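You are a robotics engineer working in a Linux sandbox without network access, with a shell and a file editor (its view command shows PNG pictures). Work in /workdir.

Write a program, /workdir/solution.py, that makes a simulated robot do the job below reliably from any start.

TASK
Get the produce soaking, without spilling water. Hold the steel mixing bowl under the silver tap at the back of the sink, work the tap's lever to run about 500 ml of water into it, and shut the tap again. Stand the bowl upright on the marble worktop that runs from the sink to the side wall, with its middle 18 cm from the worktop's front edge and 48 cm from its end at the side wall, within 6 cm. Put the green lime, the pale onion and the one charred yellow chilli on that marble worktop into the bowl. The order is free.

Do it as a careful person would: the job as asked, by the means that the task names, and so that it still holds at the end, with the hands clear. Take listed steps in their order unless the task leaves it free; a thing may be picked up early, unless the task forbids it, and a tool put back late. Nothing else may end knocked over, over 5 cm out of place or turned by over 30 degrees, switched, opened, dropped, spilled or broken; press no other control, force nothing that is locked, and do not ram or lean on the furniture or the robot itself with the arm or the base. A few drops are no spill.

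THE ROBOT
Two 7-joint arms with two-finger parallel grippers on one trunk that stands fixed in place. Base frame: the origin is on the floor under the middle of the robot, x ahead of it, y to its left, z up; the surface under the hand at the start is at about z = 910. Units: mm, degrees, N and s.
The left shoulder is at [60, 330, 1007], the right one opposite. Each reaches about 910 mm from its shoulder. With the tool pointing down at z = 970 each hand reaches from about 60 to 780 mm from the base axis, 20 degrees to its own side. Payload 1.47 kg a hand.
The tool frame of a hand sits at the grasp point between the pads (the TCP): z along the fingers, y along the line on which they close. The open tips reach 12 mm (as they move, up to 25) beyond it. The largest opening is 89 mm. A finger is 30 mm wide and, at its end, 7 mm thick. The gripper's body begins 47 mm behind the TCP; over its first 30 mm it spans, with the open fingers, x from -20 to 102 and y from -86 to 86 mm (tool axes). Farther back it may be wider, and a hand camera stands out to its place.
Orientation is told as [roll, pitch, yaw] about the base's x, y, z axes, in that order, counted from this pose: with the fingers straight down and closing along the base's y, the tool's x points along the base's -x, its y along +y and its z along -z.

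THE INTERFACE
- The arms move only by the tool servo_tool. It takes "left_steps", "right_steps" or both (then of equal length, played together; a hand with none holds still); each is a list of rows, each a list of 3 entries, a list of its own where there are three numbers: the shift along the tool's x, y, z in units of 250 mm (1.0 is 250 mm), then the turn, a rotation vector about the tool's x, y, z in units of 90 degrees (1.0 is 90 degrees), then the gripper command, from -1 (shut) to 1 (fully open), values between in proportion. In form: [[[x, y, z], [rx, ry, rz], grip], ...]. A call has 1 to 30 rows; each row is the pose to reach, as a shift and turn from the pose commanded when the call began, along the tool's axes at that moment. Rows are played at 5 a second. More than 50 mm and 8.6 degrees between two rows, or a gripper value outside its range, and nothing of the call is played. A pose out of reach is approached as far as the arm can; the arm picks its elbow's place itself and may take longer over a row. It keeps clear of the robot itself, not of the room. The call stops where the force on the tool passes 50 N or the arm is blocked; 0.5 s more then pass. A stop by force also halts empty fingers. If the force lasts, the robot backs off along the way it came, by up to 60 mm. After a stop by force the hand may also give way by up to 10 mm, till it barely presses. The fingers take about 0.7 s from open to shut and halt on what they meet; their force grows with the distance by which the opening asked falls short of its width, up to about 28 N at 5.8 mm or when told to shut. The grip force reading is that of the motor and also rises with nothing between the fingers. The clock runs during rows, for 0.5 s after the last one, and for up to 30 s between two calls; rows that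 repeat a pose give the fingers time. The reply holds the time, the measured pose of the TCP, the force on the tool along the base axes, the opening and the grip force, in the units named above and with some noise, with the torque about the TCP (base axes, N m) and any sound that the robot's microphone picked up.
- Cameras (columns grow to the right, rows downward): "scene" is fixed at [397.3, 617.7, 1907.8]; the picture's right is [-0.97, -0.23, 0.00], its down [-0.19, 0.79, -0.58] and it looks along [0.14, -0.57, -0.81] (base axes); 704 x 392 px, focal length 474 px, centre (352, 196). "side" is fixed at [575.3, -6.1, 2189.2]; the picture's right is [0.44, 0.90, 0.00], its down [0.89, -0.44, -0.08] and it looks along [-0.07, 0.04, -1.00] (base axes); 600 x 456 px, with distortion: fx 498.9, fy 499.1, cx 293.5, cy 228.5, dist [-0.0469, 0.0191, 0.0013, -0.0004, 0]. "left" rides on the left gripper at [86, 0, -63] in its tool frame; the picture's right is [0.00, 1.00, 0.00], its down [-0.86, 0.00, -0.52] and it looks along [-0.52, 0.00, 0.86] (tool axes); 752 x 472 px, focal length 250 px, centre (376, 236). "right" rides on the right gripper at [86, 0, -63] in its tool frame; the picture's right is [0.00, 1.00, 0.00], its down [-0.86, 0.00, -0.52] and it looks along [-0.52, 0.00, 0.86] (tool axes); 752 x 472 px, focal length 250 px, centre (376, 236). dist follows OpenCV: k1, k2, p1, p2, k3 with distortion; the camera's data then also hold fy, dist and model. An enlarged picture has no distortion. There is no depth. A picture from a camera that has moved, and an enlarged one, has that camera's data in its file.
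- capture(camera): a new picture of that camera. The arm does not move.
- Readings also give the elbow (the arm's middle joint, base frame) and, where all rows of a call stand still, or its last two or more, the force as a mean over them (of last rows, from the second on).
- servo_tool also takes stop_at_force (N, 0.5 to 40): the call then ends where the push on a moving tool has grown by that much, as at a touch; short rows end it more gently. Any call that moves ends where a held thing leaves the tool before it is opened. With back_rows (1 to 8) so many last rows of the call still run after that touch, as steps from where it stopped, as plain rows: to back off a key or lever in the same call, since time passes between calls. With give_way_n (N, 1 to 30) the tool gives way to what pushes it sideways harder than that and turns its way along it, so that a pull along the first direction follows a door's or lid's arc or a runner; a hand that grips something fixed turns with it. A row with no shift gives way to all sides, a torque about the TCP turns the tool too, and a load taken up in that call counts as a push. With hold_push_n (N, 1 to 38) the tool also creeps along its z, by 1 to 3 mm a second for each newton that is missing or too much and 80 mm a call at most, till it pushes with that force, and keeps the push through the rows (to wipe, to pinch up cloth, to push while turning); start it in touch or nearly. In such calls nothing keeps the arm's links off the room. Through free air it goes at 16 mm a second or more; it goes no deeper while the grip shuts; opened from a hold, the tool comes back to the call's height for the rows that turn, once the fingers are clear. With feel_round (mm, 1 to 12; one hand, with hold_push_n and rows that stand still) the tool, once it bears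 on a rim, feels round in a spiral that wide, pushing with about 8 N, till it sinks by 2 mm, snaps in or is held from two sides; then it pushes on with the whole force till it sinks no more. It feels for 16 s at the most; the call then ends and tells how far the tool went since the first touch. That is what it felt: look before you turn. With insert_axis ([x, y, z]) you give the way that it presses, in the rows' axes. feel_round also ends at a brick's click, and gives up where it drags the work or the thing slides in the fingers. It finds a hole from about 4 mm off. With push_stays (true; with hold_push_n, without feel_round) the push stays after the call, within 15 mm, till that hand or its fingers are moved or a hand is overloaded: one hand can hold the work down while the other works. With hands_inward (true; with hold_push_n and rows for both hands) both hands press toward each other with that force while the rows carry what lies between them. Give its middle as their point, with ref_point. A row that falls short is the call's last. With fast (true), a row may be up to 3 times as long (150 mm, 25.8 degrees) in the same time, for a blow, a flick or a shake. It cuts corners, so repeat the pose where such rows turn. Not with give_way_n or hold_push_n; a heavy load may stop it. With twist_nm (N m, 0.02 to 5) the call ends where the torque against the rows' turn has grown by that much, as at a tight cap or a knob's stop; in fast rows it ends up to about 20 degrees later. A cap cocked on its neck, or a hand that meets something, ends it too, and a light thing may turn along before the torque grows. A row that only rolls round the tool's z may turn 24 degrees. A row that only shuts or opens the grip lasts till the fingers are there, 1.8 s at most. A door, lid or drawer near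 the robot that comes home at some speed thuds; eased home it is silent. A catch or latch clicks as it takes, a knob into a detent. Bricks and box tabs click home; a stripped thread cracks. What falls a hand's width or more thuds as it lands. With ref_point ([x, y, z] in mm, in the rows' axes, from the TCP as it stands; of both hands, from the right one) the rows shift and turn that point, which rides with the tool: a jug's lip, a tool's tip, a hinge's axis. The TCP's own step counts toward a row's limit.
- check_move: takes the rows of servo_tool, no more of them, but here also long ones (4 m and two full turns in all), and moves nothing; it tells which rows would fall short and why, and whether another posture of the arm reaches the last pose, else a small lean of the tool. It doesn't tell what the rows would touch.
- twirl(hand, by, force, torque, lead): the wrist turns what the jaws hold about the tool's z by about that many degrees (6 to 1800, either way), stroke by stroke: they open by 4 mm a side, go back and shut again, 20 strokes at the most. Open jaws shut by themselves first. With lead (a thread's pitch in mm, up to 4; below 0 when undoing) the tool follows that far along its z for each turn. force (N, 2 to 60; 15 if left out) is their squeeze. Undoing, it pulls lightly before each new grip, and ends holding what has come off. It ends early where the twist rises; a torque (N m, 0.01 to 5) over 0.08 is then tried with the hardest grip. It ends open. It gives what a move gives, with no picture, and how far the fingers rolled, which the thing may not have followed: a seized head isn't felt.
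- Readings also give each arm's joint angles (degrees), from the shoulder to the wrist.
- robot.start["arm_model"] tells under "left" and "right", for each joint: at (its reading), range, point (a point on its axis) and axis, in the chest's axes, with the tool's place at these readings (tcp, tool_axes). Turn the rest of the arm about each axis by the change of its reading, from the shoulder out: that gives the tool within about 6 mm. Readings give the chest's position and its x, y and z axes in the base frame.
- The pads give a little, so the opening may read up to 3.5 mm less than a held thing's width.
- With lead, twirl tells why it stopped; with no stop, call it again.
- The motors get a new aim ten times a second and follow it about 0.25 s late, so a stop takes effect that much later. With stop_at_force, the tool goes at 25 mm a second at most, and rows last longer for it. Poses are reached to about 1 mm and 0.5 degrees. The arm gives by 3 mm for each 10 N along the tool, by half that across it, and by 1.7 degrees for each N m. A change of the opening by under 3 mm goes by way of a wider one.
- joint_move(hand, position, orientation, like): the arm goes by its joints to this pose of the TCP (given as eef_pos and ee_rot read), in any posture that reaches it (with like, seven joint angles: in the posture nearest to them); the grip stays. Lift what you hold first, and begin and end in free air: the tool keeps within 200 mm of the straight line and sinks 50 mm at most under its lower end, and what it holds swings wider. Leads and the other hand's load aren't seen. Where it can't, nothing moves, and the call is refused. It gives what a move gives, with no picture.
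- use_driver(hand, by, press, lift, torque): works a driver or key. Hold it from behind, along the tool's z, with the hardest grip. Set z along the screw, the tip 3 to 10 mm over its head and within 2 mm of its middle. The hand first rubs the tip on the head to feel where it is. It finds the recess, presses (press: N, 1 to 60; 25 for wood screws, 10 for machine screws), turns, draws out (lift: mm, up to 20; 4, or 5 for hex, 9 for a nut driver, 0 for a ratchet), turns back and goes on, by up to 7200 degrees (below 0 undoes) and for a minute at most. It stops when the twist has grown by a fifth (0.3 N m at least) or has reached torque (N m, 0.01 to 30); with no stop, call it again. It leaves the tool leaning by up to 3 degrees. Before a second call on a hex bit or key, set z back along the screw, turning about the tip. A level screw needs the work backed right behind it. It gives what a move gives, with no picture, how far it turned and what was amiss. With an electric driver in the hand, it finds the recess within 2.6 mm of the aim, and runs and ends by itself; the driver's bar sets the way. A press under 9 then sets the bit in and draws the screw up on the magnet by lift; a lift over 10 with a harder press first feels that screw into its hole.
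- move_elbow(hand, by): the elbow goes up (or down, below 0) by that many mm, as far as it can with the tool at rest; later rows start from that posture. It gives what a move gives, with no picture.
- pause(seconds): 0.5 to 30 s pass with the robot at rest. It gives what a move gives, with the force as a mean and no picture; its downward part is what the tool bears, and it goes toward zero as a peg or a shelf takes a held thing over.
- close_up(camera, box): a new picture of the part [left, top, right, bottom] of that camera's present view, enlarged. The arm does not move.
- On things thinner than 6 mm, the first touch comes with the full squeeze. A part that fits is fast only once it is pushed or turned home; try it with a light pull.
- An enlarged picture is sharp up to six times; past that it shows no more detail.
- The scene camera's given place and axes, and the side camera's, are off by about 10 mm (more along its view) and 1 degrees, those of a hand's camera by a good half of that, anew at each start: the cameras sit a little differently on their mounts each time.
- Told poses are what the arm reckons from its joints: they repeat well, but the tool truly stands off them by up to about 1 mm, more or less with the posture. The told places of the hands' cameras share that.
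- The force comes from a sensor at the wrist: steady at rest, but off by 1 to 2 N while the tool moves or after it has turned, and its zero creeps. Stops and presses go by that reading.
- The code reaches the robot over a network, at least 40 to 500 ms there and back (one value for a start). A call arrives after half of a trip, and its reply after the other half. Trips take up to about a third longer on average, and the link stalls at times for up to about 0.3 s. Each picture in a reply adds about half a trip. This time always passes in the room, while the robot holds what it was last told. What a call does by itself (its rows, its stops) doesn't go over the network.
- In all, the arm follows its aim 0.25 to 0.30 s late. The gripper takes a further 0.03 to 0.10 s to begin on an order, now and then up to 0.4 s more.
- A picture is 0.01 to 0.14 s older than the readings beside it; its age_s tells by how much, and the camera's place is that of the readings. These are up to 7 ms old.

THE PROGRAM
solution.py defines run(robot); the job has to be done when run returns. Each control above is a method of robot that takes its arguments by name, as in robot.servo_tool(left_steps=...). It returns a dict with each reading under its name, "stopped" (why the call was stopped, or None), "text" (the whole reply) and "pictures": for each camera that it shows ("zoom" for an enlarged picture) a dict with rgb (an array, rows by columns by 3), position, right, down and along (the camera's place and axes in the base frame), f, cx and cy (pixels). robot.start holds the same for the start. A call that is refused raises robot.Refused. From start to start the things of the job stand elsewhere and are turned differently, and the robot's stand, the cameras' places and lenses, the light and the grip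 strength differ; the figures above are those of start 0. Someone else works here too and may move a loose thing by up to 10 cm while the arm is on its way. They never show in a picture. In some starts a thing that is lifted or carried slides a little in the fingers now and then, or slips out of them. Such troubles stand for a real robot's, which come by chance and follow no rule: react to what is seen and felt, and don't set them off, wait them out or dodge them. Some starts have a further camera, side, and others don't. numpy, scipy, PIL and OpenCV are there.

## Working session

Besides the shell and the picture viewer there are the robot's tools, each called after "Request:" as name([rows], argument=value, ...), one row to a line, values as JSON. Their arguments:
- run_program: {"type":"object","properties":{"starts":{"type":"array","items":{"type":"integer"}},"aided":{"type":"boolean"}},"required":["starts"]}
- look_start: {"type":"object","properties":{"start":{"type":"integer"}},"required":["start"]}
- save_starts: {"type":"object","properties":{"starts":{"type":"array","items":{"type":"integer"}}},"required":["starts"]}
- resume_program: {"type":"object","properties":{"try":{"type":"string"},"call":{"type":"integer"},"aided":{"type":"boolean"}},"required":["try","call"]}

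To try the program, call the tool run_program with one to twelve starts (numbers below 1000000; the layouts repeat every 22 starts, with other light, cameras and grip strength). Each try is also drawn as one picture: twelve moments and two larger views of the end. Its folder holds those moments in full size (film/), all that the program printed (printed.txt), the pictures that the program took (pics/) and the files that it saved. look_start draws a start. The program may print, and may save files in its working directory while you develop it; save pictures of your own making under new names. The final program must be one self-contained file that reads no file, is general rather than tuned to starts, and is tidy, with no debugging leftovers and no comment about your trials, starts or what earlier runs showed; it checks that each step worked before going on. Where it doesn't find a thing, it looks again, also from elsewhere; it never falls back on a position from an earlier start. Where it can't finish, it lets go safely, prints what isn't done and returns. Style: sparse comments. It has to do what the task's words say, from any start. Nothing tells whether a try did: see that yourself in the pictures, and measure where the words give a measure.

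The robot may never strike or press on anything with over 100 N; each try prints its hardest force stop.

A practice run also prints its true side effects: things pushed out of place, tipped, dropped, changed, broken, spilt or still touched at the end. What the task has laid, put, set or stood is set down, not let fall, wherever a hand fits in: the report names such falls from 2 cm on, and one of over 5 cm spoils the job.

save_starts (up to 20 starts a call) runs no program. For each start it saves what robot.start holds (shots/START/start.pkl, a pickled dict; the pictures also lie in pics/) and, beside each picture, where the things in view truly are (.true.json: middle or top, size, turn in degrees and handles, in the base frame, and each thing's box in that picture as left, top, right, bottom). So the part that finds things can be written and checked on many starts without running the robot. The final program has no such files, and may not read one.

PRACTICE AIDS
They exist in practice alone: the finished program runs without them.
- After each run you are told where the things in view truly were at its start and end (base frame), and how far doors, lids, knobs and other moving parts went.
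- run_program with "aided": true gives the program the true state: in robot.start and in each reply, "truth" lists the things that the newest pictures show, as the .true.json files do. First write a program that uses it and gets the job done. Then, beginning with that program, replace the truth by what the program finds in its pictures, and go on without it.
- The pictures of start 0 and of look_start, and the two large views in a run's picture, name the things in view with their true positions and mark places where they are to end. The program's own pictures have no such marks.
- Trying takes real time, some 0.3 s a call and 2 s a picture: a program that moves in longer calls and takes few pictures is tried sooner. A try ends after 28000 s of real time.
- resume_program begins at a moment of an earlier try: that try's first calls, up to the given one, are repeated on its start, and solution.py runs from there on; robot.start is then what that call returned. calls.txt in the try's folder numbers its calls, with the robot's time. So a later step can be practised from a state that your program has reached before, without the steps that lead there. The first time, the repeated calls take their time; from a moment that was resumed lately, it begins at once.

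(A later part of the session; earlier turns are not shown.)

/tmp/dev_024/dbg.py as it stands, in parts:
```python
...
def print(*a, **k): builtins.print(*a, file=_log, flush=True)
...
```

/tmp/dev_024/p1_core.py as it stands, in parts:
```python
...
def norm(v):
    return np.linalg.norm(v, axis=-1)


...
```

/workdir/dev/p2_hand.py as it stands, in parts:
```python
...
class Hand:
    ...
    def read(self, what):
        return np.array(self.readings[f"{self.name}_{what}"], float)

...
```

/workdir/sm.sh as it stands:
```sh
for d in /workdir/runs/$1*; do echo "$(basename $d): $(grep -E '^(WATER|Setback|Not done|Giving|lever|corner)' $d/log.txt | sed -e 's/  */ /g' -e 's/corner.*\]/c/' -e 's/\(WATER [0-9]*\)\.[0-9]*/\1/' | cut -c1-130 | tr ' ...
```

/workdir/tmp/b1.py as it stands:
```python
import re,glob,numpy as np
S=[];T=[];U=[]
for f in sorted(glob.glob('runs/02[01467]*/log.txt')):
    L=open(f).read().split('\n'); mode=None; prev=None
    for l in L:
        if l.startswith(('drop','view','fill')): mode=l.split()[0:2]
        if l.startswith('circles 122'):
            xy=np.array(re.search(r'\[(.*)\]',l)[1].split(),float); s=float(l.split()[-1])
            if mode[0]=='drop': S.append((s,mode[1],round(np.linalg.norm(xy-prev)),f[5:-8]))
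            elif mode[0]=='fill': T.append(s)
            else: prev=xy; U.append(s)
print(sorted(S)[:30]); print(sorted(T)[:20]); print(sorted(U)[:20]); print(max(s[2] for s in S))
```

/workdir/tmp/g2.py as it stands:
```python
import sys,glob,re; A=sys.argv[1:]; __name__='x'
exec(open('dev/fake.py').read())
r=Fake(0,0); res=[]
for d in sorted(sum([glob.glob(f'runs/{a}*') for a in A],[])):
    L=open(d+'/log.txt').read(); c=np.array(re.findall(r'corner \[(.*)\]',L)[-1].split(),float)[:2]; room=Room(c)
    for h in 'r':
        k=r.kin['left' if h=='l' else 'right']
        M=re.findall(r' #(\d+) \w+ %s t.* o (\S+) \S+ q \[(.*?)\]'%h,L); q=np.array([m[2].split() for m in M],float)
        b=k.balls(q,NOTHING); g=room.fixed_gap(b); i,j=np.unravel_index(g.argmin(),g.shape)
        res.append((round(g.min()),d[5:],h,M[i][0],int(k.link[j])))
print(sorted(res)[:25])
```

View /workdir/tmp/last.png

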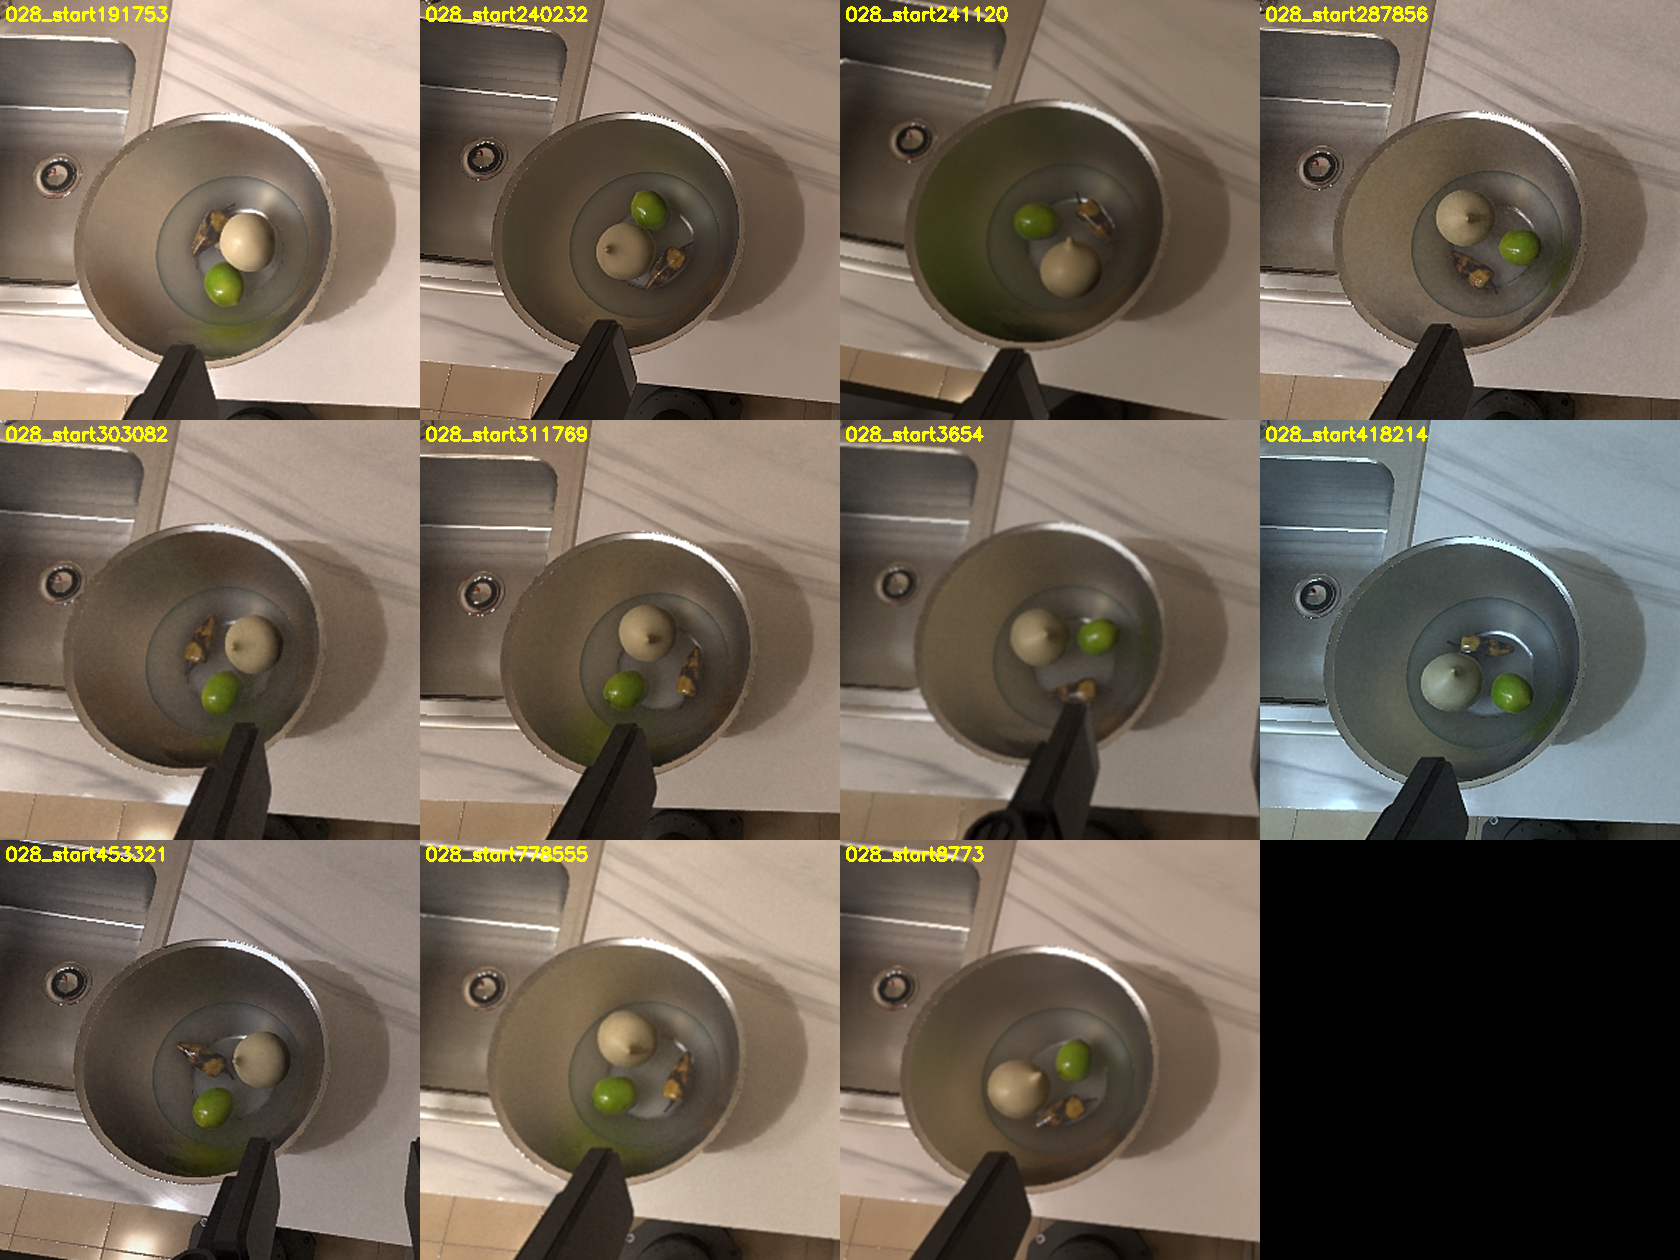

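```bash
cd /workdir && python3 tmp/b1.py | cut -c1-600; python3 tmp/g2.py 027 028 | cut -c1-700; grep -h "heard\|leant\|out of reach\|REFUSED\|left the" runs/02[78]*/log.txt | sed 's/  */ /g' | cut -c1-250 | head -20; grep -h "^setdown" runs/02[78]*/log.txt; grep -h "^fill" runs/02[78]*/log.txt | sed 's/  */ /g'
```

```text
[(0.25, 'onion', 3, '027_start562605'), (0.29, 'onion', 3, '027_start562605'), (0.32, 'onion', 4, '027_start562605'), (0.33, 'lime', 3, '020_start43'), (0.33, 'onion', 3, '027_start562605'), (0.33, 'onion', 3, '027_start562605'), (0.33, 'onion', 4, '027_start562605'), (0.34, 'onion', 4, '021_start23456'), (0.34, 'onion', 4, '027_start562605'), (0.34, 'onion', 5, '021_start8120'), (0.35, 'onion', 2, '027_start562605'), (0.35, 'onion', 3, '027_start562605'), (0.35, 'onion', 3, '027_start562605'), (0.35, 'onion', 4, '027_start562605'), (0.36, 'lime', 2, '027_start642459'), (0.36, 'onion', 2, '021
[0.42, 0.43, 0.43, 0.44, 0.44, 0.45, 0.45, 0.46, 0.47, 0.47, 0.47, 0.47, 0.48, 0.48, 0.49, 0.49, 0.49, 0.5, 0.5, 0.5]
[0.59, 0.61, 0.62, 0.62, 0.65, 0.65, 0.66, 0.66, 0.67, 0.67, 0.68, 0.68, 0.69, 0.69, 0.69, 0.69, 0.7, 0.7, 0.7, 0.71]
6
[(19, '027_start589576', 'r', '82', 4), (19, '027_start891333', 'r', '70', 4), (19, '028_start287856', 'r', '88', 4), (19, '028_start303082', 'r', '94', 4), (23, '027_start562605', 'r', '62', 2), (23, '028_start241120', 'r', '63', 2), (24, '028_start418214', 'r', '93', 2), (27, '027_start404064', 'r', '5', 2), (35, '028_start8773', 'r', '99', 4), (36, '027_start104821', 'r', '96', 4), (37, '028_start311769', 'r', '75', 4), (40, '028_start778555', 'r', '91', 4), (42, '027_start231207', 'r', '5', 2), (43, '028_start453321', 'r', '147', 2), (46, '027_start183771', 'r', '68', 4), (46, '027_start642459', 'r', '103', 2), (48, '028_start240232',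 'r', '96', 4), (51, '027_start263622', 'r', '86', 2),
setdown [-13.   5.  16.  11.  20.  23.  21.  23.]
setdown [  23.   21.   21.   23.   24.   23. -100. -100.]
setdown [  24.   23.   24.   20.   16.   11. -100. -100.]
setdown [  21.   22.   24.   23.   22.   20. -100.   20.]
setdown [  22.   22.   23.   22.   24.   22. -100. -100.]
setdown [  22.   22.   12.   17.   24.   24. -100.   24.]
setdown [  22.   -0.  -22.  -19.    1.   25. -100.    2.]
setdown [  22.   24.   22.   22.   18.   11. -100.    8.]
setdown [  21.   23.   19.   25.   25.   25. -100.    3.]
setdown [24. 25. -2. -7.  5. 23.  6. 18.]
setdown [  23.   22.   21.   22.   21.   21. -100. -100.]
setdown [ 3. 18. 24. 24. 23. 23. 14. 13.]
setdown [  24.   23.   24.   24.   22.   23. -100.    7.]
setdown [ 18.  16. -12. -14.   2.  21.   1.  21.]
setdown [  21.   23.   23.   23.   22.   21.    0. -100.]
setdown [  25.   23.   22.   20.   22.   22. -100.    4.]
setdown [  17.   23.   22.   20.   21.   21. -100. -100.]
setdown [22. 23. 23. 23. 22. 24. 15. 24.]
setdown [  22.   22.   15.   20.   24.   24. -100.   24.]
setdown [  23.   23.   23.   22.   23.   23. -100. -100.]
setdown [  21.   19.   21.   22.   22.   21. -100.   21.]
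setdown [  20.   23.   24.   23.   22.   22. -100.   23.]
fill 8 22 13 [ 55.5 -28.8 -37.5 127.4 -22.9 55.9 -75.4] [(array([325., 851., 957.]), 53, 10, 54, 35)]
fill 8 21 60 [ -17.9 -31.7 14.1 131.5 28.3 72.2 -162.6] [(array([325., 862., 985.]), 68, 4, 48, 36)]
fill 9 21 24 [ -2.5 -52.4 27.2 142.3 25.2 65.9 -100.8] [(array([332., 842., 984.]), 74, 3, 57, 37)]
fill 8 21 28 [ 54.4 -0.1 -38.6 106.5 5.4 52.7 -104.4] [(array([333., 844., 971.]), 51, 15, 54, 35)]
fill 8 21 21 [ 4. -18.9 12.3 125.2 7.3 52.1 -98.3] [(array([342., 864., 979.]), 74, 4, 33, 35)]
fill 8 25 43 [ -7.9 -33.1 9.9 134.5 21.8 63.2 -138.8] [(array([336., 861., 993.]), 68, 6, 40, 35)]
fill 8 24 41 [ 13.8 -31. 11. 134.2 14.1 56.3 -112.7] [(array([323., 855., 998.]), 66, 7, 53, 34)]
fill 8 24 57 [ 16.5 -32.4 7.9 134.8 18.3 60.4 -130.3] [(array([350., 866., 968.]), 76, 4, 27, 28)]
fill 8 22 35 [ -2.7 -46.3 23.8 140.5 26. 63.9 -115. ] [(array([335., 844., 981.]), 60, 5, 54, 29)]
fill 8 16 69 [ -7.9 -43.5 6.4 139.1 25.3 78.4 -165.9] [(array([335., 844., 981.]), 60, 5, 54, 32)]
fill 8 22 65 [ -1.3 -31.1 -3.1 131.9 19.4 72.4 -164.2] [(array([325., 851., 994.]), 74, 7, 55, 35)]
fill 8 22 30 [ 41. -34.2 -11.9 136.6 -8.2 55.6 -86.3] [(array([336., 865., 982.]), 71, 6, 37, 33)]
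fill 8 24 66 [ -5.4 -31.4 9.3 132. 25.4 70.8 -160.3] [(array([342., 864., 979.]), 74, 4, 33, 32)]
fill 8 22 19 [ 3.9 -37. -1.9 138.8 6. 57.8 -109.4] [(array([316., 856., 952.]), 57, 8, 59, 33)]
fill 8 20 33 [ 19.4 -50.9 -19.3 143.6 -5.2 66.5 -117.4] [(array([337., 865., 971.]), 66, 14, 36, 34)]
fill 8 23 61 [ -18.4 -18.2 20.9 120.9 26.9 66.8 -157.5] [(array([327., 839., 994.]), 64, 5, 61, 36)]
fill 8 22 31 [ 35.6 -32. -6.6 135.6 -3.5 54.8 -90.1] [(array([343., 861., 977.]), 61, 5, 35, 31)]
fill 8 23 53 [ 14.1 2. -15.2 101.9 19.8 64.5 -150.9] [(array([342., 874., 977.]), 70, 8, 27, 35)]
fill 8 22 40 [ 18.2 -55. 0.4 147.8 8.7 67.4 -113.5] [(array([341., 863., 975.]), 71, 5, 34, 37)]
fill 8 24 50 [ 0.6 -30.8 -7.8 132.4 15. 66.8 -151. ] [(array([341., 863., 975.]), 71, 5, 34, 37)]
fill 8 22 56 [ 35.2 -18.4 -29. 121. 8.4 61.4 -142.9] [(array([343., 830., 973.]), 56, 4, 62, 27)]
fill 8 21 43 [ 14.7 -37.8 10.5 138.6 15.4 59. -114.3] [(array([323., 855., 998.]), 66, 7, 53, 34)]
fill 8 21 38 [ 7.8 -35.2 9.7 136.9 15.5 58.4 -117.1] [(array([335., 850., 985.]), 70, 3, 49, 39)]
fill 8 22 63 [ -25.3 -11.4 28.7 114.3 26.1 66.5 -157.9] [(array([347., 838., 972.]), 56, 4, 53, 27)]
fill 8 23 27 [ -9.3 -28.6 27.5 130. 19.9 55.6 -108.3] [(array([335., 844., 981.]), 60, 5, 54, 28)]
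fill 8 21 65 [ 8.4 -24.2 -6.8 127.1 17.5 67.8 -157.9] [(array([351., 844., 974.]), 58, 5, 46, 28)]
```

Request:
run_program(starts=[96275,447994,513452,442390,694239,456405,267508,694927,682397,255028,83281])

```text
start 96275: the program ran to its end; ended at 254 s after 126 calls; force stops 0; side effects: none; picture: runs/029_start96275/film.png
truly, at the start (base frame, mm): steel mixing bowl middle [541.0, -80.0, 972.0], turned -90.0 degrees; sink unit worktop top [635.0, -270.0, 910.0], turned -90.0 degrees; roasted chilli middle [458.0, -486.0, 920.0], turned -62.0 degrees; lime middle [785.0, -230.0, 934.0]; onion middle [589.0, -437.0, 949.0], turned -118.0 degrees
truly, at the end (base frame, mm): steel mixing bowl middle [500.0, -91.0, 972.0], turned -94.0 degrees; sink unit worktop top [635.0, -270.0, 910.0], turned -90.0 degrees; roasted chilli middle [462.0, -74.0, 924.0], turned -107.0 degrees; lime middle [512.0, -52.0, 938.0]; onion middle [514.0, -124.0, 955.0], turned -32.0 degrees; sponge middle [530.0, 650.0, 926.0]; tap spout middle [797.0, 318.0, 1182.0], turned to 0.0 degrees (shut 0.0, open 60.0)
truly, parts that move: tap spout turns from 0 (shut) to 60 (open) degrees: 0 at the start, 0 to 0 on the way, 0 at the end; tap lever turns from 0 (shut) to 40 (open) degrees: 0 at the start, 0 to 15.2 on the way, 0 at the end

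start 447994: the program ran to its end; ended at 300 s after 156 calls; force stops 0; side effects: none; picture: runs/029_start447994/film.png
truly, at the start (base frame, mm): steel mixing bowl middle [696.0, -155.0, 972.0], turned -13.0 degrees; sink unit worktop top [635.0, -320.0, 910.0], turned -90.0 degrees; roasted chilli middle [366.0, -554.0, 920.0], turned 135.0 degrees; lime middle [447.0, -361.0, 934.0]; onion middle [646.0, -461.0, 949.0], turned 125.0 degrees; tap spout middle [797.0, 268.0, 1182.0], turned to 0.0 degrees (shut 0.0, open 60.0)
truly, at the end (base frame, mm): steel mixing bowl middle [501.0, -143.0, 972.0], turned 2.0 degrees; sink unit worktop top [635.0, -320.0, 910.0], turned -90.0 degrees; lime middle [526.0, -113.0, 938.0]; onion middle [530.0, -172.0, 957.0], turned -112.0 degrees; sponge middle [530.0, 600.0, 926.0]
truly, parts that move: tap spout turns from 0 (shut) to 60 (open) degrees: 0 at the start, 0 to 0 on the way, 0 at the end; tap lever turns from 0 (shut) to 40 (open) degrees: 0 at the start, 0 to 14.8 on the way, -0 at the end; sink unit cupboard door turns from 0 (shut) to 94 (open) degrees: 0 at the start, 0 to 0 on the way, 0 at the end

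start 513452: the program ran to its end; ended at 262 s after 130 calls; force stops 0; side effects: none; picture: runs/029_start513452/film.png
truly, at the start (base frame, mm): steel mixing bowl middle [488.0, -30.0, 972.0], turned -179.0 degrees; sink unit worktop top [635.0, -220.0, 910.0], turned -90.0 degrees; roasted chilli middle [455.0, -276.0, 920.0], turned -44.0 degrees; lime middle [430.0, -411.0, 934.0]; onion middle [556.0, -382.0, 949.0], turned -3.0 degrees
truly, at the end (base frame, mm): steel mixing bowl middle [509.0, -42.0, 972.0], turned -159.0 degrees; sink unit worktop top [635.0, -220.0, 910.0], turned -90.0 degrees; lime middle [487.0, -80.0, 939.0]; onion middle [478.0, -22.0, 955.0], turned 151.0 degrees; sponge middle [530.0, 700.0, 926.0]; tap spout middle [797.0, 368.0, 1182.0], turned to 0.0 degrees (shut 0.0, open 60.0)
truly, parts that move: tap spout turns from 0 (shut) to 60 (open) degrees: 0 at the start, 0 to 0 on the way, 0 at the end; tap lever turns from 0 (shut) to 40 (open) degrees: 0 at the start, 0 to 15.6 on the way, 0 at the end; sink unit cupboard door turns from 0 (shut) to 94 (open) degrees: 0 at the start, 0 to 0 on the way, 0 at the end

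start 442390: the program ran to its end; ended at 260 s after 128 calls; force stops 0; side effects: none; picture: runs/029_start442390/film.png
truly, at the start (base frame, mm): steel mixing bowl middle [566.0, -94.0, 972.0], turned -93.0 degrees; sink unit worktop top [635.0, -270.0, 910.0], turned -90.0 degrees; roasted chilli middle [409.0, -383.0, 920.0], turned 166.0 degrees; lime middle [639.0, -435.0, 934.0]; onion middle [624.0, -530.0, 949.0], turned -99.0 degrees
truly, at the end (base frame, mm): steel mixing bowl middle [500.0, -93.0, 972.0], turned -92.0 degrees; sink unit worktop top [635.0, -270.0, 910.0], turned -90.0 degrees; roasted chilli middle [533.0, -60.0, 924.0], turned 145.0 degrees; lime middle [520.0, -131.0, 939.0]; onion middle [477.0, -80.0, 953.0], turned 140.0 degrees; sponge middle [530.0, 650.0, 926.0]; tap spout middle [797.0, 318.0, 1182.0], turned to 0.0 degrees (shut 0.0, open 60.0)
truly, parts that move: tap spout turns from 0 (shut) to 60 (open) degrees: 0 at the start, 0 to 0 on the way, 0 at the end; tap lever turns from 0 (shut) to 40 (open) degrees: 0 at the start, 0 to 14.5 on the way, -0 at the end; sink unit cupboard door turns from 0 (shut) to 94 (open) degrees: 0 at the start, 0 to 0 on the way, 0 at the end

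start 694239: the program ran to its end; ended at 282 s after 120 calls; force stops 0; side effects: none; picture: runs/029_start694239/film.png
truly, at the start (base frame, mm): steel mixing bowl middle [531.0, -211.0, 972.0], turned -9.0 degrees; roasted chilli middle [486.0, -532.0, 920.0], turned 79.0 degrees; lime middle [642.0, -534.0, 934.0]; onion middle [847.0, -400.0, 949.0], turned -64.0 degrees
truly, at the end (base frame, mm): steel mixing bowl middle [506.0, -142.0, 972.0], turned -5.0 degrees; sink unit worktop top [635.0, -319.0, 910.0], turned -90.0 degrees; lime middle [473.0, -109.0, 940.0]; onion middle [541.0, -137.0, 954.0], turned -33.0 degrees; sponge middle [530.0, 600.0, 926.0]
truly, parts that move: tap spout turns from 0 (shut) to 60 (open) degrees: 0 at the start, 0 to 0 on the way, 0 at the end; tap lever turns from 0 (shut) to 40 (open) degrees: 0 at the start, 0 to 15.3 on the way, 0 at the end

start 456405: the program ran to its end; ended at 286 s after 133 calls; force stops 0; side effects: none; picture: runs/029_start456405/film.png
truly, at the start (base frame, mm): steel mixing bowl middle [408.0, -103.0, 972.0], turned 25.0 degrees; sink unit worktop top [535.0, -269.0, 910.0], turned -90.0 degrees; roasted chilli middle [361.0, -387.0, 920.0], turned 59.0 degrees; lime middle [248.0, -389.0, 934.0]; onion middle [652.0, -241.0, 949.0], turned -20.0 degrees; tap spout middle [697.0, 318.0, 1182.0], turned to 0.0 degrees (shut 0.0, open 60.0)
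truly, at the end (base frame, mm): steel mixing bowl middle [413.0, -89.0, 972.0], turned 10.0 degrees; sink unit worktop top [535.0, -269.0, 910.0], turned -90.0 degrees; roasted chilli middle [390.0, -46.0, 928.0], turned 39.0 degrees; lime middle [453.0, -92.0, 937.0]; onion middle [382.0, -103.0, 953.0], turned -2.0 degrees; sponge middle [430.0, 650.0, 926.0]; tap spout middle [697.0, 318.0, 1182.0], turned to 0.0 degrees (shut 0.0, open 60.0); dish soap block middle [600.0, 655.0, 928.0], turned -90.0 degrees; soap dish middle [600.0, 655.0, 918.0], turned -90.0 degrees
truly, parts that move: tap spout turns from 0 (shut) to 60 (open) degrees: 0 at the start, 0 to 0 on the way, 0 at the end; kitchen scale tare button slides from 0 (shut) to 2 (open) mm: -0 at the start, -0 to -0 on the way, -0 at the end; tap lever turns from 0 (shut) to 40 (open) degrees: 0 at the start, 0 to 12.3 on the way, 0 at the end; sink unit cupboard door turns from 0 (shut) to 94 (open) degrees: 0 at the start, 0 to 0 on the way, 0 at the end

start 267508: the program ran to its end; ended at 254 s after 124 calls; force stops 0; side effects: none; picture: runs/029_start267508/film.png
truly, at the start (base frame, mm): steel mixing bowl middle [443.0, -113.0, 972.0], turned -71.0 degrees; sink unit worktop top [635.0, -269.0, 910.0], turned -90.0 degrees; roasted chilli middle [520.0, -510.0, 920.0], turned -61.0 degrees; lime middle [713.0, -385.0, 934.0]; onion middle [655.0, -495.0, 949.0], turned 61.0 degrees
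truly, at the end (base frame, mm): steel mixing bowl middle [506.0, -89.0, 972.0], turned -52.0 degrees; sink unit worktop top [635.0, -269.0, 910.0], turned -90.0 degrees; roasted chilli middle [523.0, -52.0, 925.0], turned -17.0 degrees; lime middle [462.0, -84.0, 939.0]; onion middle [524.0, -120.0, 955.0], turned 120.0 degrees; sponge middle [530.0, 650.0, 926.0]; tap spout middle [797.0, 318.0, 1182.0], turned to 0.0 degrees (shut 0.0, open 60.0)
truly, parts that move: tap spout turns from 0 (shut) to 60 (open) degrees: 0 at the start, 0 to 0 on the way, 0 at the end; tap lever turns from 0 (shut) to 40 (open) degrees: 0 at the start, 0 to 14.6 on the way, 0 at the end

start 694927: the program ran to its end; ended at 256 s after 124 calls; force stops 0; side effects: none; picture: runs/029_start694927/film.png
truly, at the start (base frame, mm): steel mixing bowl middle [646.0, -214.0, 972.0], turned -92.0 degrees; sink unit worktop top [685.0, -319.0, 910.0], turned -90.0 degrees; roasted chilli middle [545.0, -472.0, 920.0], turned -15.0 degrees; lime middle [723.0, -519.0, 934.0]; onion middle [934.0, -278.0, 949.0], turned 49.0 degrees; tap spout middle [847.0, 268.0, 1182.0], turned to 0.0 degrees (shut 0.0, open 60.0)
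truly, at the end (base frame, mm): steel mixing bowl middle [554.0, -146.0, 972.0], turned -84.0 degrees; sink unit worktop top [685.0, -319.0, 910.0], turned -90.0 degrees; roasted chilli middle [513.0, -170.0, 926.0], turned 109.0 degrees; lime middle [536.0, -103.0, 940.0]; onion middle [545.0, -158.0, 941.0], turned -66.0 degrees; sponge middle [580.0, 600.0, 926.0]
truly, parts that move: tap spout turns from 0 (shut) to 60 (open) degrees: 0 at the start, 0 to 0 on the way, 0 at the end; tap lever turns from 0 (shut) to 40 (open) degrees: 0 at the start, 0 to 15.2 on the way, 0 at the end

start 682397: the program ran to its end; ended at 314 s after 121 calls; force stops 0; side effects: none; picture: runs/029_start682397/film.png
truly, at the start (base frame, mm): steel mixing bowl middle [573.0, -246.0, 972.0], turned -92.0 degrees; sink unit worktop top [685.0, -320.0, 910.0], turned -90.0 degrees; roasted chilli middle [534.0, -562.0, 920.0], turned 76.0 degrees; lime middle [699.0, -491.0, 934.0]; onion middle [886.0, -274.0, 949.0], turned 88.0 degrees
truly, at the end (base frame, mm): steel mixing bowl middle [550.0, -143.0, 972.0], turned -53.0 degrees; sink unit worktop top [685.0, -320.0, 910.0], turned -90.0 degrees; roasted chilli middle [512.0, -166.0, 924.0], turned 113.0 degrees; lime middle [553.0, -97.0, 940.0]; onion middle [583.0, -167.0, 956.0], turned -135.0 degrees; sponge middle [580.0, 600.0, 926.0]
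truly, parts that move: tap lever turns from 0 (shut) to 40 (open) degrees: 0 at the start, 0 to 14.9 on the way, 0 at the end; tap spout turns from 0 (shut) to 60 (open) degrees: 0 at the start, 0 to 0 on the way, 0 at the end

start 255028: the program ran to its end; ended at 258 s after 124 calls; force stops 1, the hardest at 50 N; side effects: none; picture: runs/029_start255028/film.png
truly, at the start (base frame, mm): steel mixing bowl middle [473.0, -79.0, 972.0], turned -4.0 degrees; sink unit worktop top [635.0, -270.0, 910.0], turned -90.0 degrees; roasted chilli middle [421.0, -403.0, 920.0], turned 12.0 degrees; lime middle [746.0, -192.0, 934.0]; onion middle [717.0, -373.0, 949.0], turned -144.0 degrees
truly, at the end (base frame, mm): steel mixing bowl middle [499.0, -90.0, 972.0], turned -12.0 degrees; sink unit worktop top [635.0, -270.0, 910.0], turned -90.0 degrees; roasted chilli middle [475.0, -122.0, 924.0], turned 131.0 degrees; lime middle [535.0, -112.0, 938.0]; onion middle [501.0, -53.0, 955.0], turned 160.0 degrees; sponge middle [530.0, 650.0, 926.0]; tap spout middle [797.0, 318.0, 1182.0], turned to 0.0 degrees (shut 0.0, open 60.0)
truly, parts that move: tap spout turns from 0 (shut) to 60 (open) degrees: 0 at the start, 0 to 0 on the way, 0 at the end; tap lever turns from 0 (shut) to 40 (open) degrees: 0 at the start, 0 to 14 on the way, -0 at the end

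start 83281: the program ran to its end; ended at 257 s after 126 calls; force stops 0; side effects: none; picture: runs/029_start83281/film.png
truly, at the start (base frame, mm): steel mixing bowl middle [531.0, -80.0, 972.0], turned -90.0 degrees; sink unit worktop top [635.0, -270.0, 910.0], turned -90.0 degrees; roasted chilli middle [354.0, -338.0, 920.0], turned 100.0 degrees; lime middle [568.0, -327.0, 934.0]; onion middle [797.0, -150.0, 949.0], turned 135.0 degrees
truly, at the end (base frame, mm): steel mixing bowl middle [505.0, -93.0, 972.0], turned -82.0 degrees; sink unit worktop top [635.0, -270.0, 910.0], turned -90.0 degrees; roasted chilli middle [485.0, -124.0, 925.0], turned 158.0 degrees; lime middle [484.0, -55.0, 939.0]; onion middle [538.0, -93.0, 953.0], turned -31.0 degrees; sponge middle [530.0, 650.0, 926.0]; tap spout middle [797.0, 318.0, 1182.0], turned to 0.0 degrees (shut 0.0, open 60.0)
truly, parts that move: tap spout turns from 0 (shut) to 60 (open) degrees: 0 at the start, 0 to 0 on the way, 0 at the end; tap lever turns from 0 (shut) to 40 (open) degrees: 0 at the start, 0 to 14.2 on the way, -0 at the end
```

Request:
run_program(starts=[370460,34073,516754,583990,27157,792738,604975,529061,543736,835206,14189])

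```text
start 370460: the program ran to its end; ended at 240 s after 124 calls; force stops 0; side effects: none; picture: runs/030_start370460/film.png
truly, at the start (base frame, mm): steel mixing bowl middle [592.0, -130.0, 972.0], turned -90.0 degrees; sink unit worktop top [685.0, -320.0, 910.0], turned -90.0 degrees; roasted chilli middle [461.0, -337.0, 920.0], turned -17.0 degrees; lime middle [821.0, -212.0, 934.0]; onion middle [793.0, -332.0, 949.0], turned 94.0 degrees
truly, at the end (base frame, mm): steel mixing bowl middle [551.0, -141.0, 972.0], turned -53.0 degrees; sink unit worktop top [685.0, -320.0, 910.0], turned -90.0 degrees; roasted chilli middle [515.0, -167.0, 924.0], turned 118.0 degrees; lime middle [592.0, -165.0, 941.0]; onion middle [555.0, -106.0, 954.0], turned -163.0 degrees; sponge middle [580.0, 600.0, 926.0]
truly, parts that move: tap lever turns from 0 (shut) to 40 (open) degrees: 0 at the start, 0 to 14.6 on the way, 0 at the end; tap spout turns from 0 (shut) to 60 (open) degrees: 0 at the start, 0 to 0 on the way, 0 at the end; sink unit cupboard door turns from 0 (shut) to 94 (open) degrees: 0 at the start, 0 to 0 on the way, 0 at the end

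start 34073: the program ran to its end; ended at 296 s after 134 calls; force stops 0; side effects: none; picture: runs/030_start34073/film.png
truly, at the start (base frame, mm): steel mixing bowl middle [586.0, -80.0, 972.0], turned -90.0 degrees; sink unit worktop top [685.0, -270.0, 910.0], turned -90.0 degrees; roasted chilli middle [477.0, -372.0, 920.0], turned 87.0 degrees; lime middle [671.0, -466.0, 934.0]; onion middle [779.0, -274.0, 949.0], turned 155.0 degrees
truly, at the end (base frame, mm): steel mixing bowl middle [558.0, -98.0, 972.0], turned -97.0 degrees; sink unit worktop top [685.0, -270.0, 910.0], turned -90.0 degrees; roasted chilli middle [517.0, -110.0, 926.0], turned 122.0 degrees; lime middle [591.0, -125.0, 939.0]; onion middle [559.0, -59.0, 955.0], turned 66.0 degrees; sponge middle [580.0, 650.0, 926.0]
truly, parts that move: tap lever turns from 0 (shut) to 40 (open) degrees: 0 at the start, 0 to 15.4 on the way, 0 at the end; tap spout turns from 0 (shut) to 60 (open) degrees: 0 at the start, 0 to 0 on the way, 0 at the end

start 516754: the program ran to its end; ended at 331 s after 145 calls; force stops 0; side effects: none; picture: runs/030_start516754/film.png
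truly, at the start (base frame, mm): steel mixing bowl middle [644.0, -125.0, 972.0], turned 0.0 degrees; sink unit worktop top [635.0, -320.0, 910.0], turned -90.0 degrees; roasted chilli middle [374.0, -372.0, 920.0], turned 50.0 degrees; lime middle [548.0, -389.0, 934.0]; onion middle [704.0, -480.0, 949.0], turned 173.0 degrees; tap spout middle [797.0, 268.0, 1182.0], turned to 0.0 degrees (shut 0.0, open 60.0)
truly, at the end (base frame, mm): steel mixing bowl middle [510.0, -145.0, 972.0], turned 31.0 degrees; sink unit worktop top [635.0, -320.0, 910.0], turned -90.0 degrees; roasted chilli middle [543.0, -156.0, 927.0], turned 154.0 degrees; lime middle [504.0, -187.0, 939.0]; onion middle [501.0, -110.0, 954.0], turned 124.0 degrees
truly, parts that move: tap spout turns from 0 (shut) to 60 (open) degrees: 0 at the start, 0 to 0 on the way, 0 at the end; tap lever turns from 0 (shut) to 40 (open) degrees: 0 at the start, 0 to 14.6 on the way, 0 at the end

start 583990: the program ran to its end; ended at 283 s after 119 calls; force stops 0; side effects: none; picture: runs/030_start583990/film.png
truly, at the start (base frame, mm): steel mixing bowl middle [541.0, -62.0, 972.0], turned 8.0 degrees; sink unit worktop top [585.0, -270.0, 910.0], turned -90.0 degrees; roasted chilli middle [355.0, -305.0, 920.0], turned 103.0 degrees; lime middle [686.0, -413.0, 934.0]; onion middle [708.0, -298.0, 949.0], turned 102.0 degrees
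truly, at the end (base frame, mm): steel mixing bowl middle [461.0, -91.0, 972.0], turned 34.0 degrees; sink unit worktop top [585.0, -270.0, 910.0], turned -90.0 degrees; roasted chilli middle [493.0, -115.0, 924.0], turned -126.0 degrees; lime middle [471.0, -48.0, 939.0]; onion middle [428.0, -111.0, 956.0], turned 104.0 degrees; tap spout middle [747.0, 318.0, 1182.0], turned to 0.0 degrees (shut 0.0, open 60.0); dish soap block middle [650.0, 655.0, 928.0], turned -90.0 degrees; soap dish middle [650.0, 655.0, 918.0], turned -90.0 degrees
truly, parts that move: tap spout turns from 0 (shut) to 60 (open) degrees: 0 at the start, 0 to 0 on the way, 0 at the end; tap lever turns from 0 (shut) to 40 (open) degrees: 0 at the start, 0 to 14.1 on the way, -0 at the end

start 27157: the program ran to its end; ended at 265 s after 133 calls; force stops 0; side effects: none; picture: runs/030_start27157/film.png
truly, at the start (base frame, mm): steel mixing bowl middle [731.0, -92.0, 972.0], turned -5.0 degrees; sink unit worktop top [685.0, -220.0, 910.0], turned -90.0 degrees; roasted chilli middle [692.0, -291.0, 920.0], turned 111.0 degrees; lime middle [486.0, -279.0, 934.0]; onion middle [579.0, -356.0, 949.0], turned 100.0 degrees
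truly, at the end (base frame, mm): steel mixing bowl middle [558.0, -50.0, 972.0], turned -2.0 degrees; sink unit worktop top [685.0, -220.0, 910.0], turned -90.0 degrees; roasted chilli middle [525.0, -19.0, 932.0], turned 121.0 degrees; lime middle [519.0, -66.0, 938.0]; onion middle [571.0, -43.0, 949.0], turned -130.0 degrees; sponge middle [580.0, 700.0, 926.0]
truly, parts that move: tap spout turns from 0 (shut) to 60 (open) degrees: 0 at the start, 0 to 0 on the way, 0 at the end; tap lever turns from 0 (shut) to 40 (open) degrees: 0 at the start, 0 to 15.1 on the way, 0 at the end

start 792738: the program ran to its end; ended at 260 s after 132 calls; force stops 0; side effects: none; picture: runs/030_start792738/film.png
truly, at the start (base frame, mm): steel mixing bowl middle [527.0, -28.0, 972.0], turned 170.0 degrees; sink unit worktop top [635.0, -220.0, 910.0], turned -90.0 degrees; roasted chilli middle [362.0, -353.0, 920.0], turned -28.0 degrees; lime middle [500.0, -388.0, 934.0]; onion middle [843.0, -226.0, 949.0], turned -177.0 degrees
truly, at the end (base frame, mm): steel mixing bowl middle [502.0, -48.0, 972.0], turned 167.0 degrees; sink unit worktop top [635.0, -220.0, 910.0], turned -90.0 degrees; roasted chilli middle [521.0, -5.0, 926.0], turned -33.0 degrees; lime middle [522.0, -69.0, 938.0]; onion middle [464.0, -33.0, 956.0], turned 136.0 degrees; sponge middle [530.0, 700.0, 926.0]; tap spout middle [797.0, 368.0, 1182.0], turned to 0.0 degrees (shut 0.0, open 60.0)
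truly, parts that move: tap spout turns from 0 (shut) to 60 (open) degrees: 0 at the start, 0 to 0 on the way, 0 at the end; tap lever turns from 0 (shut) to 40 (open) degrees: 0 at the start, 0 to 15.8 on the way, 0 at the end

start 604975: the program ran to its end; ended at 280 s after 136 calls; force stops 0; side effects: none; picture: runs/030_start604975/film.png
truly, at the start (base frame, mm): steel mixing bowl middle [594.0, -80.0, 972.0], turned -90.0 degrees; sink unit worktop top [685.0, -270.0, 910.0], turned -90.0 degrees; roasted chilli middle [421.0, -476.0, 920.0], turned -76.0 degrees; lime middle [487.0, -273.0, 934.0]; onion middle [552.0, -369.0, 949.0], turned 51.0 degrees
truly, at the end (base frame, mm): steel mixing bowl middle [557.0, -98.0, 972.0], turned -86.0 degrees; sink unit worktop top [685.0, -270.0, 910.0], turned -90.0 degrees; roasted chilli middle [520.0, -120.0, 924.0], turned -53.0 degrees; lime middle [567.0, -57.0, 938.0]; onion middle [587.0, -125.0, 957.0], turned 177.0 degrees; sponge middle [580.0, 650.0, 926.0]
truly, parts that move: tap lever turns from 0 (shut) to 40 (open) degrees: 0 at the start, 0 to 15.1 on the way, 0 at the end; tap spout turns from 0 (shut) to 60 (open) degrees: 0 at the start, 0 to 0 on the way, 0 at the end; sink unit cupboard door turns from 0 (shut) to 94 (open) degrees: 0 at the start, 0 to 0 on the way, 0 at the end

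start 529061: the program ran to its end; ended at 265 s after 121 calls; force stops 0; side effects: none; picture: runs/030_start529061/film.png
truly, at the start (base frame, mm): steel mixing bowl middle [499.0, -125.0, 972.0], turned -99.0 degrees; sink unit worktop top [635.0, -320.0, 910.0], turned -90.0 degrees; roasted chilli middle [470.0, -509.0, 920.0], turned -58.0 degrees; lime middle [748.0, -337.0, 934.0]; onion middle [839.0, -293.0, 949.0], turned -15.0 degrees
truly, at the end (base frame, mm): steel mixing bowl middle [504.0, -145.0, 972.0], turned -107.0 degrees; sink unit worktop top [635.0, -320.0, 910.0], turned -90.0 degrees; roasted chilli middle [464.0, -151.0, 924.0], turned -78.0 degrees; lime middle [528.0, -181.0, 939.0]; onion middle [512.0, -108.0, 955.0], turned -134.0 degrees; sponge middle [530.0, 600.0, 926.0]
truly, parts that move: tap spout turns from 0 (shut) to 60 (open) degrees: 0 at the start, 0 to 0 on the way, 0 at the end; tap lever turns from 0 (shut) to 40 (open) degrees: 0 at the start, 0 to 14.3 on the way, -0 at the end

start 543736: the program ran to its end; ended at 265 s after 125 calls; force stops 0; side effects: none; picture: runs/030_start543736/film.png
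truly, at the start (base frame, mm): steel mixing bowl middle [474.0, -80.0, 972.0], turned -90.0 degrees; sink unit worktop top [635.0, -270.0, 910.0], turned -90.0 degrees; roasted chilli middle [542.0, -433.0, 920.0], turned 45.0 degrees; lime middle [431.0, -433.0, 934.0]; onion middle [643.0, -391.0, 949.0], turned -12.0 degrees
truly, at the end (base frame, mm): steel mixing bowl middle [502.0, -92.0, 972.0], turned -94.0 degrees; sink unit worktop top [635.0, -270.0, 910.0], turned -90.0 degrees; roasted chilli middle [501.0, -54.0, 928.0], turned 124.0 degrees; lime middle [515.0, -131.0, 938.0]; onion middle [483.0, -91.0, 953.0], turned -14.0 degrees; sponge middle [530.0, 650.0, 926.0]; tap spout middle [797.0, 318.0, 1182.0], turned to 0.0 degrees (shut 0.0, open 60.0)
truly, parts that move: tap spout turns from 0 (shut) to 60 (open) degrees: 0 at the start, 0 to 0 on the way, 0 at the end; tap lever turns from 0 (shut) to 40 (open) degrees: 0 at the start, 0 to 14.4 on the way, -0 at the end; sink unit cupboard door turns from 0 (shut) to 94 (open) degrees: 0 at the start, 0 to 0 on the way, 0 at the end

start 835206: the program ran to its end; ended at 270 s after 127 calls; force stops 0; side effects: none; picture: runs/030_start835206/film.png
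truly, at the start (base frame, mm): steel mixing bowl middle [483.0, -56.0, 972.0], turned 180.0 degrees; sink unit worktop top [685.0, -269.0, 910.0], turned -90.0 degrees; roasted chilli middle [499.0, -477.0, 920.0], turned 30.0 degrees; lime middle [573.0, -340.0, 934.0]; onion middle [829.0, -119.0, 949.0], turned 142.0 degrees
truly, at the end (base frame, mm): steel mixing bowl middle [555.0, -83.0, 972.0], turned -170.0 degrees; sink unit worktop top [685.0, -269.0, 910.0], turned -90.0 degrees; lime middle [517.0, -68.0, 938.0]; onion middle [584.0, -56.0, 955.0], turned -39.0 degrees; sponge middle [580.0, 650.0, 926.0]
truly, parts that move: tap spout turns from 0 (shut) to 60 (open) degrees: 0 at the start, 0 to 0 on the way, 0 at the end; tap lever turns from 0 (shut) to 40 (open) degrees: 0 at the start, 0 to 15.1 on the way, -0 at the end

start 14189: the program ran to its end; ended at 253 s after 133 calls; force stops 0; side effects: none; picture: runs/030_start14189/film.png
truly, at the start (base frame, mm): steel mixing bowl middle [469.0, 3.0, 972.0], turned 1.0 degrees; sink unit worktop top [585.0, -220.0, 910.0], turned -90.0 degrees; roasted chilli middle [333.0, -396.0, 920.0], turned 73.0 degrees; lime middle [481.0, -343.0, 934.0]; onion middle [604.0, -321.0, 949.0], turned -112.0 degrees
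truly, at the end (base frame, mm): steel mixing bowl middle [462.0, -46.0, 972.0], turned -3.0 degrees; sink unit worktop top [585.0, -220.0, 910.0], turned -90.0 degrees; roasted chilli middle [425.0, -27.0, 925.0], turned 57.0 degrees; lime middle [457.0, -91.0, 938.0]; onion middle [460.0, -37.0, 947.0], turned -75.0 degrees; tap spout middle [747.0, 368.0, 1182.0], turned to 0.0 degrees (shut 0.0, open 60.0); sponge middle [480.0, 700.0, 926.0]
truly, parts that move: tap spout turns from 0 (shut) to 60 (open) degrees: 0 at the start, 0 to 0 on the way, 0 at the end; tap lever turns from 0 (shut) to 40 (open) degrees: 0 at the start, 0 to 15.4 on the way, -0 at the end
```

```bash
cd /workdir; bash sm.sh 029; bash sm.sh 030; grep -h "heard\|leant\|out of reach\|REFUSED\|left the" runs/029*/log.txt runs/030*/log.txt | sed 's/  */ /g' | cut -c1-250 | head -20
```

```text
029_start255028: c 0.63;lever [ 0.5 -0.8 0. ] 0.92;WATER 499;lever [0. 0. 0.] 0.97;
029_start267508: c 0.67;lever [0.2 0. 0. ] 0.96;WATER 506;lever [-0.2 0. 0. ] 0.96;
029_start442390: c 0.74;lever [0.2 0.2 0. ] 0.97;WATER 508;lever [ 0. -0.8 0. ] 0.98;
029_start447994: c 0.68;Setback: the bowl isn't where it was;lever [-1. 2.5 0. ] 0.93;WATER 500;lever [-0.5 -0.8 0. ] 0.93;
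029_start456405: c 0.75;lever [-1. 1.5 0. ] 1.0;WATER 501;lever [0.2 0.8 0. ] 1.0;
029_start513452: c 0.74;lever [1. 1.5 0. ] 1.0;WATER 508;lever [-1. -0.5 0. ] 1.0;
029_start682397: c 0.73;lever [ 0.5 -0.2 0. ] 0.82;WATER 496;lever [-0.2 0. 0. ] 0.86;
029_start694239: c 0.76;lever [0.2 1. 0. ] 0.96;WATER 493;lever [ 0.2 -1. 0. ] 0.95;
029_start694927: c 0.72;lever [2.5 0.8 0. ] 0.85;WATER 506;lever [-0.5 0. 0. ] 0.83;
029_start83281: c 0.75;lever [0.5 0. 0. ] 0.9;WATER 507;lever [0. 0.5 0. ] 0.91;
029_start96275: c 0.68;lever [ 0.8 -0.8 0. ] 0.94;WATER 478;lever [0.2 0.2 0. ] 0.94;
030_start14189: c 0.64;lever [ 1. -2. 0.] 1.0;WATER 504;lever [0. 0. 0.] 0.99;
030_start27157: c 0.64;Setback: the bowl isn't where it was;lever [ 0.8 -0.8 0. ] 0.97;WATER 496;lever [0.5 0. 0. ] 0.96;
030_start34073: c 0.67;Setback: the bowl isn't where it was;lever [1.5 0.8 0. ] 0.95;WATER 510;lever [0. 0.2 0. ] 0.95;
030_start370460: c 0.69;lever [ 1. -1. 0.] 0.79;WATER 495;lever [-0.2 -0.2 0. ] 0.81;
030_start516754: c 0.68;lever [0.5 1. 0. ] 0.93;WATER 505;lever [0. 0.8 0. ] 0.99;
030_start529061: c 0.71;lever [ 0. -0.2 0. ] 0.96;WATER 500;lever [ 0.2 -0.2 0. ] 0.94;
030_start543736: c 0.67;lever [ 1.5 -0.8 0. ] 0.88;WATER 502;lever [-0.2 -1. 0. ] 0.88;
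030_start583990: c 0.69;lever [ 2.2 -0.8 0. ] 0.94;WATER 503;lever [-1. 0. 0.] 0.91;
030_start604975: c 0.73;lever [1. 1. 0.] 0.99;WATER 495;lever [-0.5 0. 0. ] 0.97;
030_start792738: c 0.7;lever [0. 2. 0.] 1.0;WATER 492;lever [-0.2 0.2 0. ] 0.99;
030_start835206: c 0.69;lever [ 1.2 -1.8 0. ] 0.99;WATER 502;lever [0. 0.2 0. ] 0.98;
```

```bash
cd /workdir && grep -n "stopped" runs/029_start255028/log.txt | grep -v "changed by" | sed 's/  */ /g' | cut -c1-400; grep " servo l" runs/029_start255028/log.txt | sed 's/  */ /g' | cut -c1-200; grep -h "^lever" runs/0[123]*/log.txt | awk '{print $NF}' | sort -n | head -20 | tr '\n' ' '; ls runs/030_start370460/pics | grep left.png; python3 - <<'E'
import re,glob,numpy as np
F=[]
for f in sorted(glob.glob('/workdir/runs/02[4789]*/log.txt')+glob.glob('/workdir/runs/030*/log.txt')):
    v=[np.linalg.norm(eval(m)) for m in re.findall(r'servo l .* F (\[.*?\])',open(f).read())]
    F.append(round(max(v)))
print(sorted(F))
E
```

```text
79: #46 servo l t93.3 p [ 871 252 1048] F [-3.5, 0.6, 0.3] T [-0.03, 0.09, -0.09] o 11.2 28.0 q [ 30 48 -37 64 7 28 22] stopped in row 4 (left hand): the force on the tool passed its limit at 50 N (the readings are from after the stop); the commanded pose is now the mea
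 #4 servo l t7.3 p [ 384 481 1227] F [-0.1, 0.9, 0.1] T [-0.08, -0.01, -0.06] o 88.9 0.0 q [-25 -45 0 125 0 65 0]
 #24 servo l t60.9 p [ 385 482 1228] F [-0.52, 0.38, -0.08] T [-0.02, -0.08, -0.03] o 35.6 0.1 q [-25 -45 0 125 0 65 0]
 #28 servo l t68.9 p [ 830 240 1083] F [-1.1, 0.4, 0.0] T [-0.01, -0.12, -0.07] o 35.6 0.1 q [ 40 38 -43 78 4 26 24]
 #29 servo l t71.8 p [ 871 251 1048] F [0.3, -0.7, 0.4] T [0.05, 0.06, 0.09] o 35.6 0.1 q [ 31 48 -38 66 7 26 22]
 #30 servo l t72.9 p [ 870 252 1048] F [-0.14, 0.2, 0.08] T [0.06, -0.01, 0.0] o 11.2 28.3 q [ 31 48 -38 66 7 26 22]
 #34 servo l t78.0 p [ 854 253 1046] F [10.0, 0.5, 0.0] T [-0.02, -0.25, -0.04] o 11.2 28.2 q [ 33 43 -37 75 8 20 21]
 #46 servo l t93.3 p [ 871 252 1048] F [-3.5, 0.6, 0.3] T [-0.03, 0.09, -0.09] o 11.2 28.0 q [ 30 48 -37 64 7 28 22] stopped in row 4 (left hand): the force on the tool passed its limit at 50 N (the r
 #51 servo l t99.0 p [ 871 252 1048] F [-11.3, 1.0, 0.5] T [-0.24, 0.31, 0.05] o 11.2 27.7 q [ 31 48 -37 64 7 28 22]
 #52 servo l t100.9 p [ 871 252 1048] F [0.31, -0.01, -0.24] T [0.01, 0.02, 0.03] o 35.6 0.1 q [ 31 48 -37 65 7 28 22]
 #53 servo l t102.8 p [ 830 239 1081] F [0.2, 0.5, 0.1] T [-0.04, 0.03, -0.04] o 35.6 0.1 q [ 40 38 -42 77 2 26 24]
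 #57 servo l t108.8 p [ 384 481 1228] F [0.5, 0.5, -0.3] T [-0.06, 0.04, -0.01] o 35.9 0.0 q [-24 -45 0 125 -1 65 0]
0.79 0.81 0.81 0.82 0.83 0.85 0.85 0.86 0.86 0.87 0.87 0.88 0.88 0.88 0.88 0.88 0.88 0.88 0.88 0.88 000_left.png
001_left.png
035_left.png
068_left.png
[10, 11, 11, 12, 13, 13, 13, 16, 17, 17, 18, 18, 18, 19, 20, 20, 20, 21, 21, 21, 21, 22, 22, 22, 22, 22, 22, 22, 23, 23, 23, 24, 24, 24, 24, 24, 24, 24, 24, 25, 25, 26, 26, 26, 26, 26, 27, 27, 27, 28, 28, 28, 28, 29, 30, 30]
```

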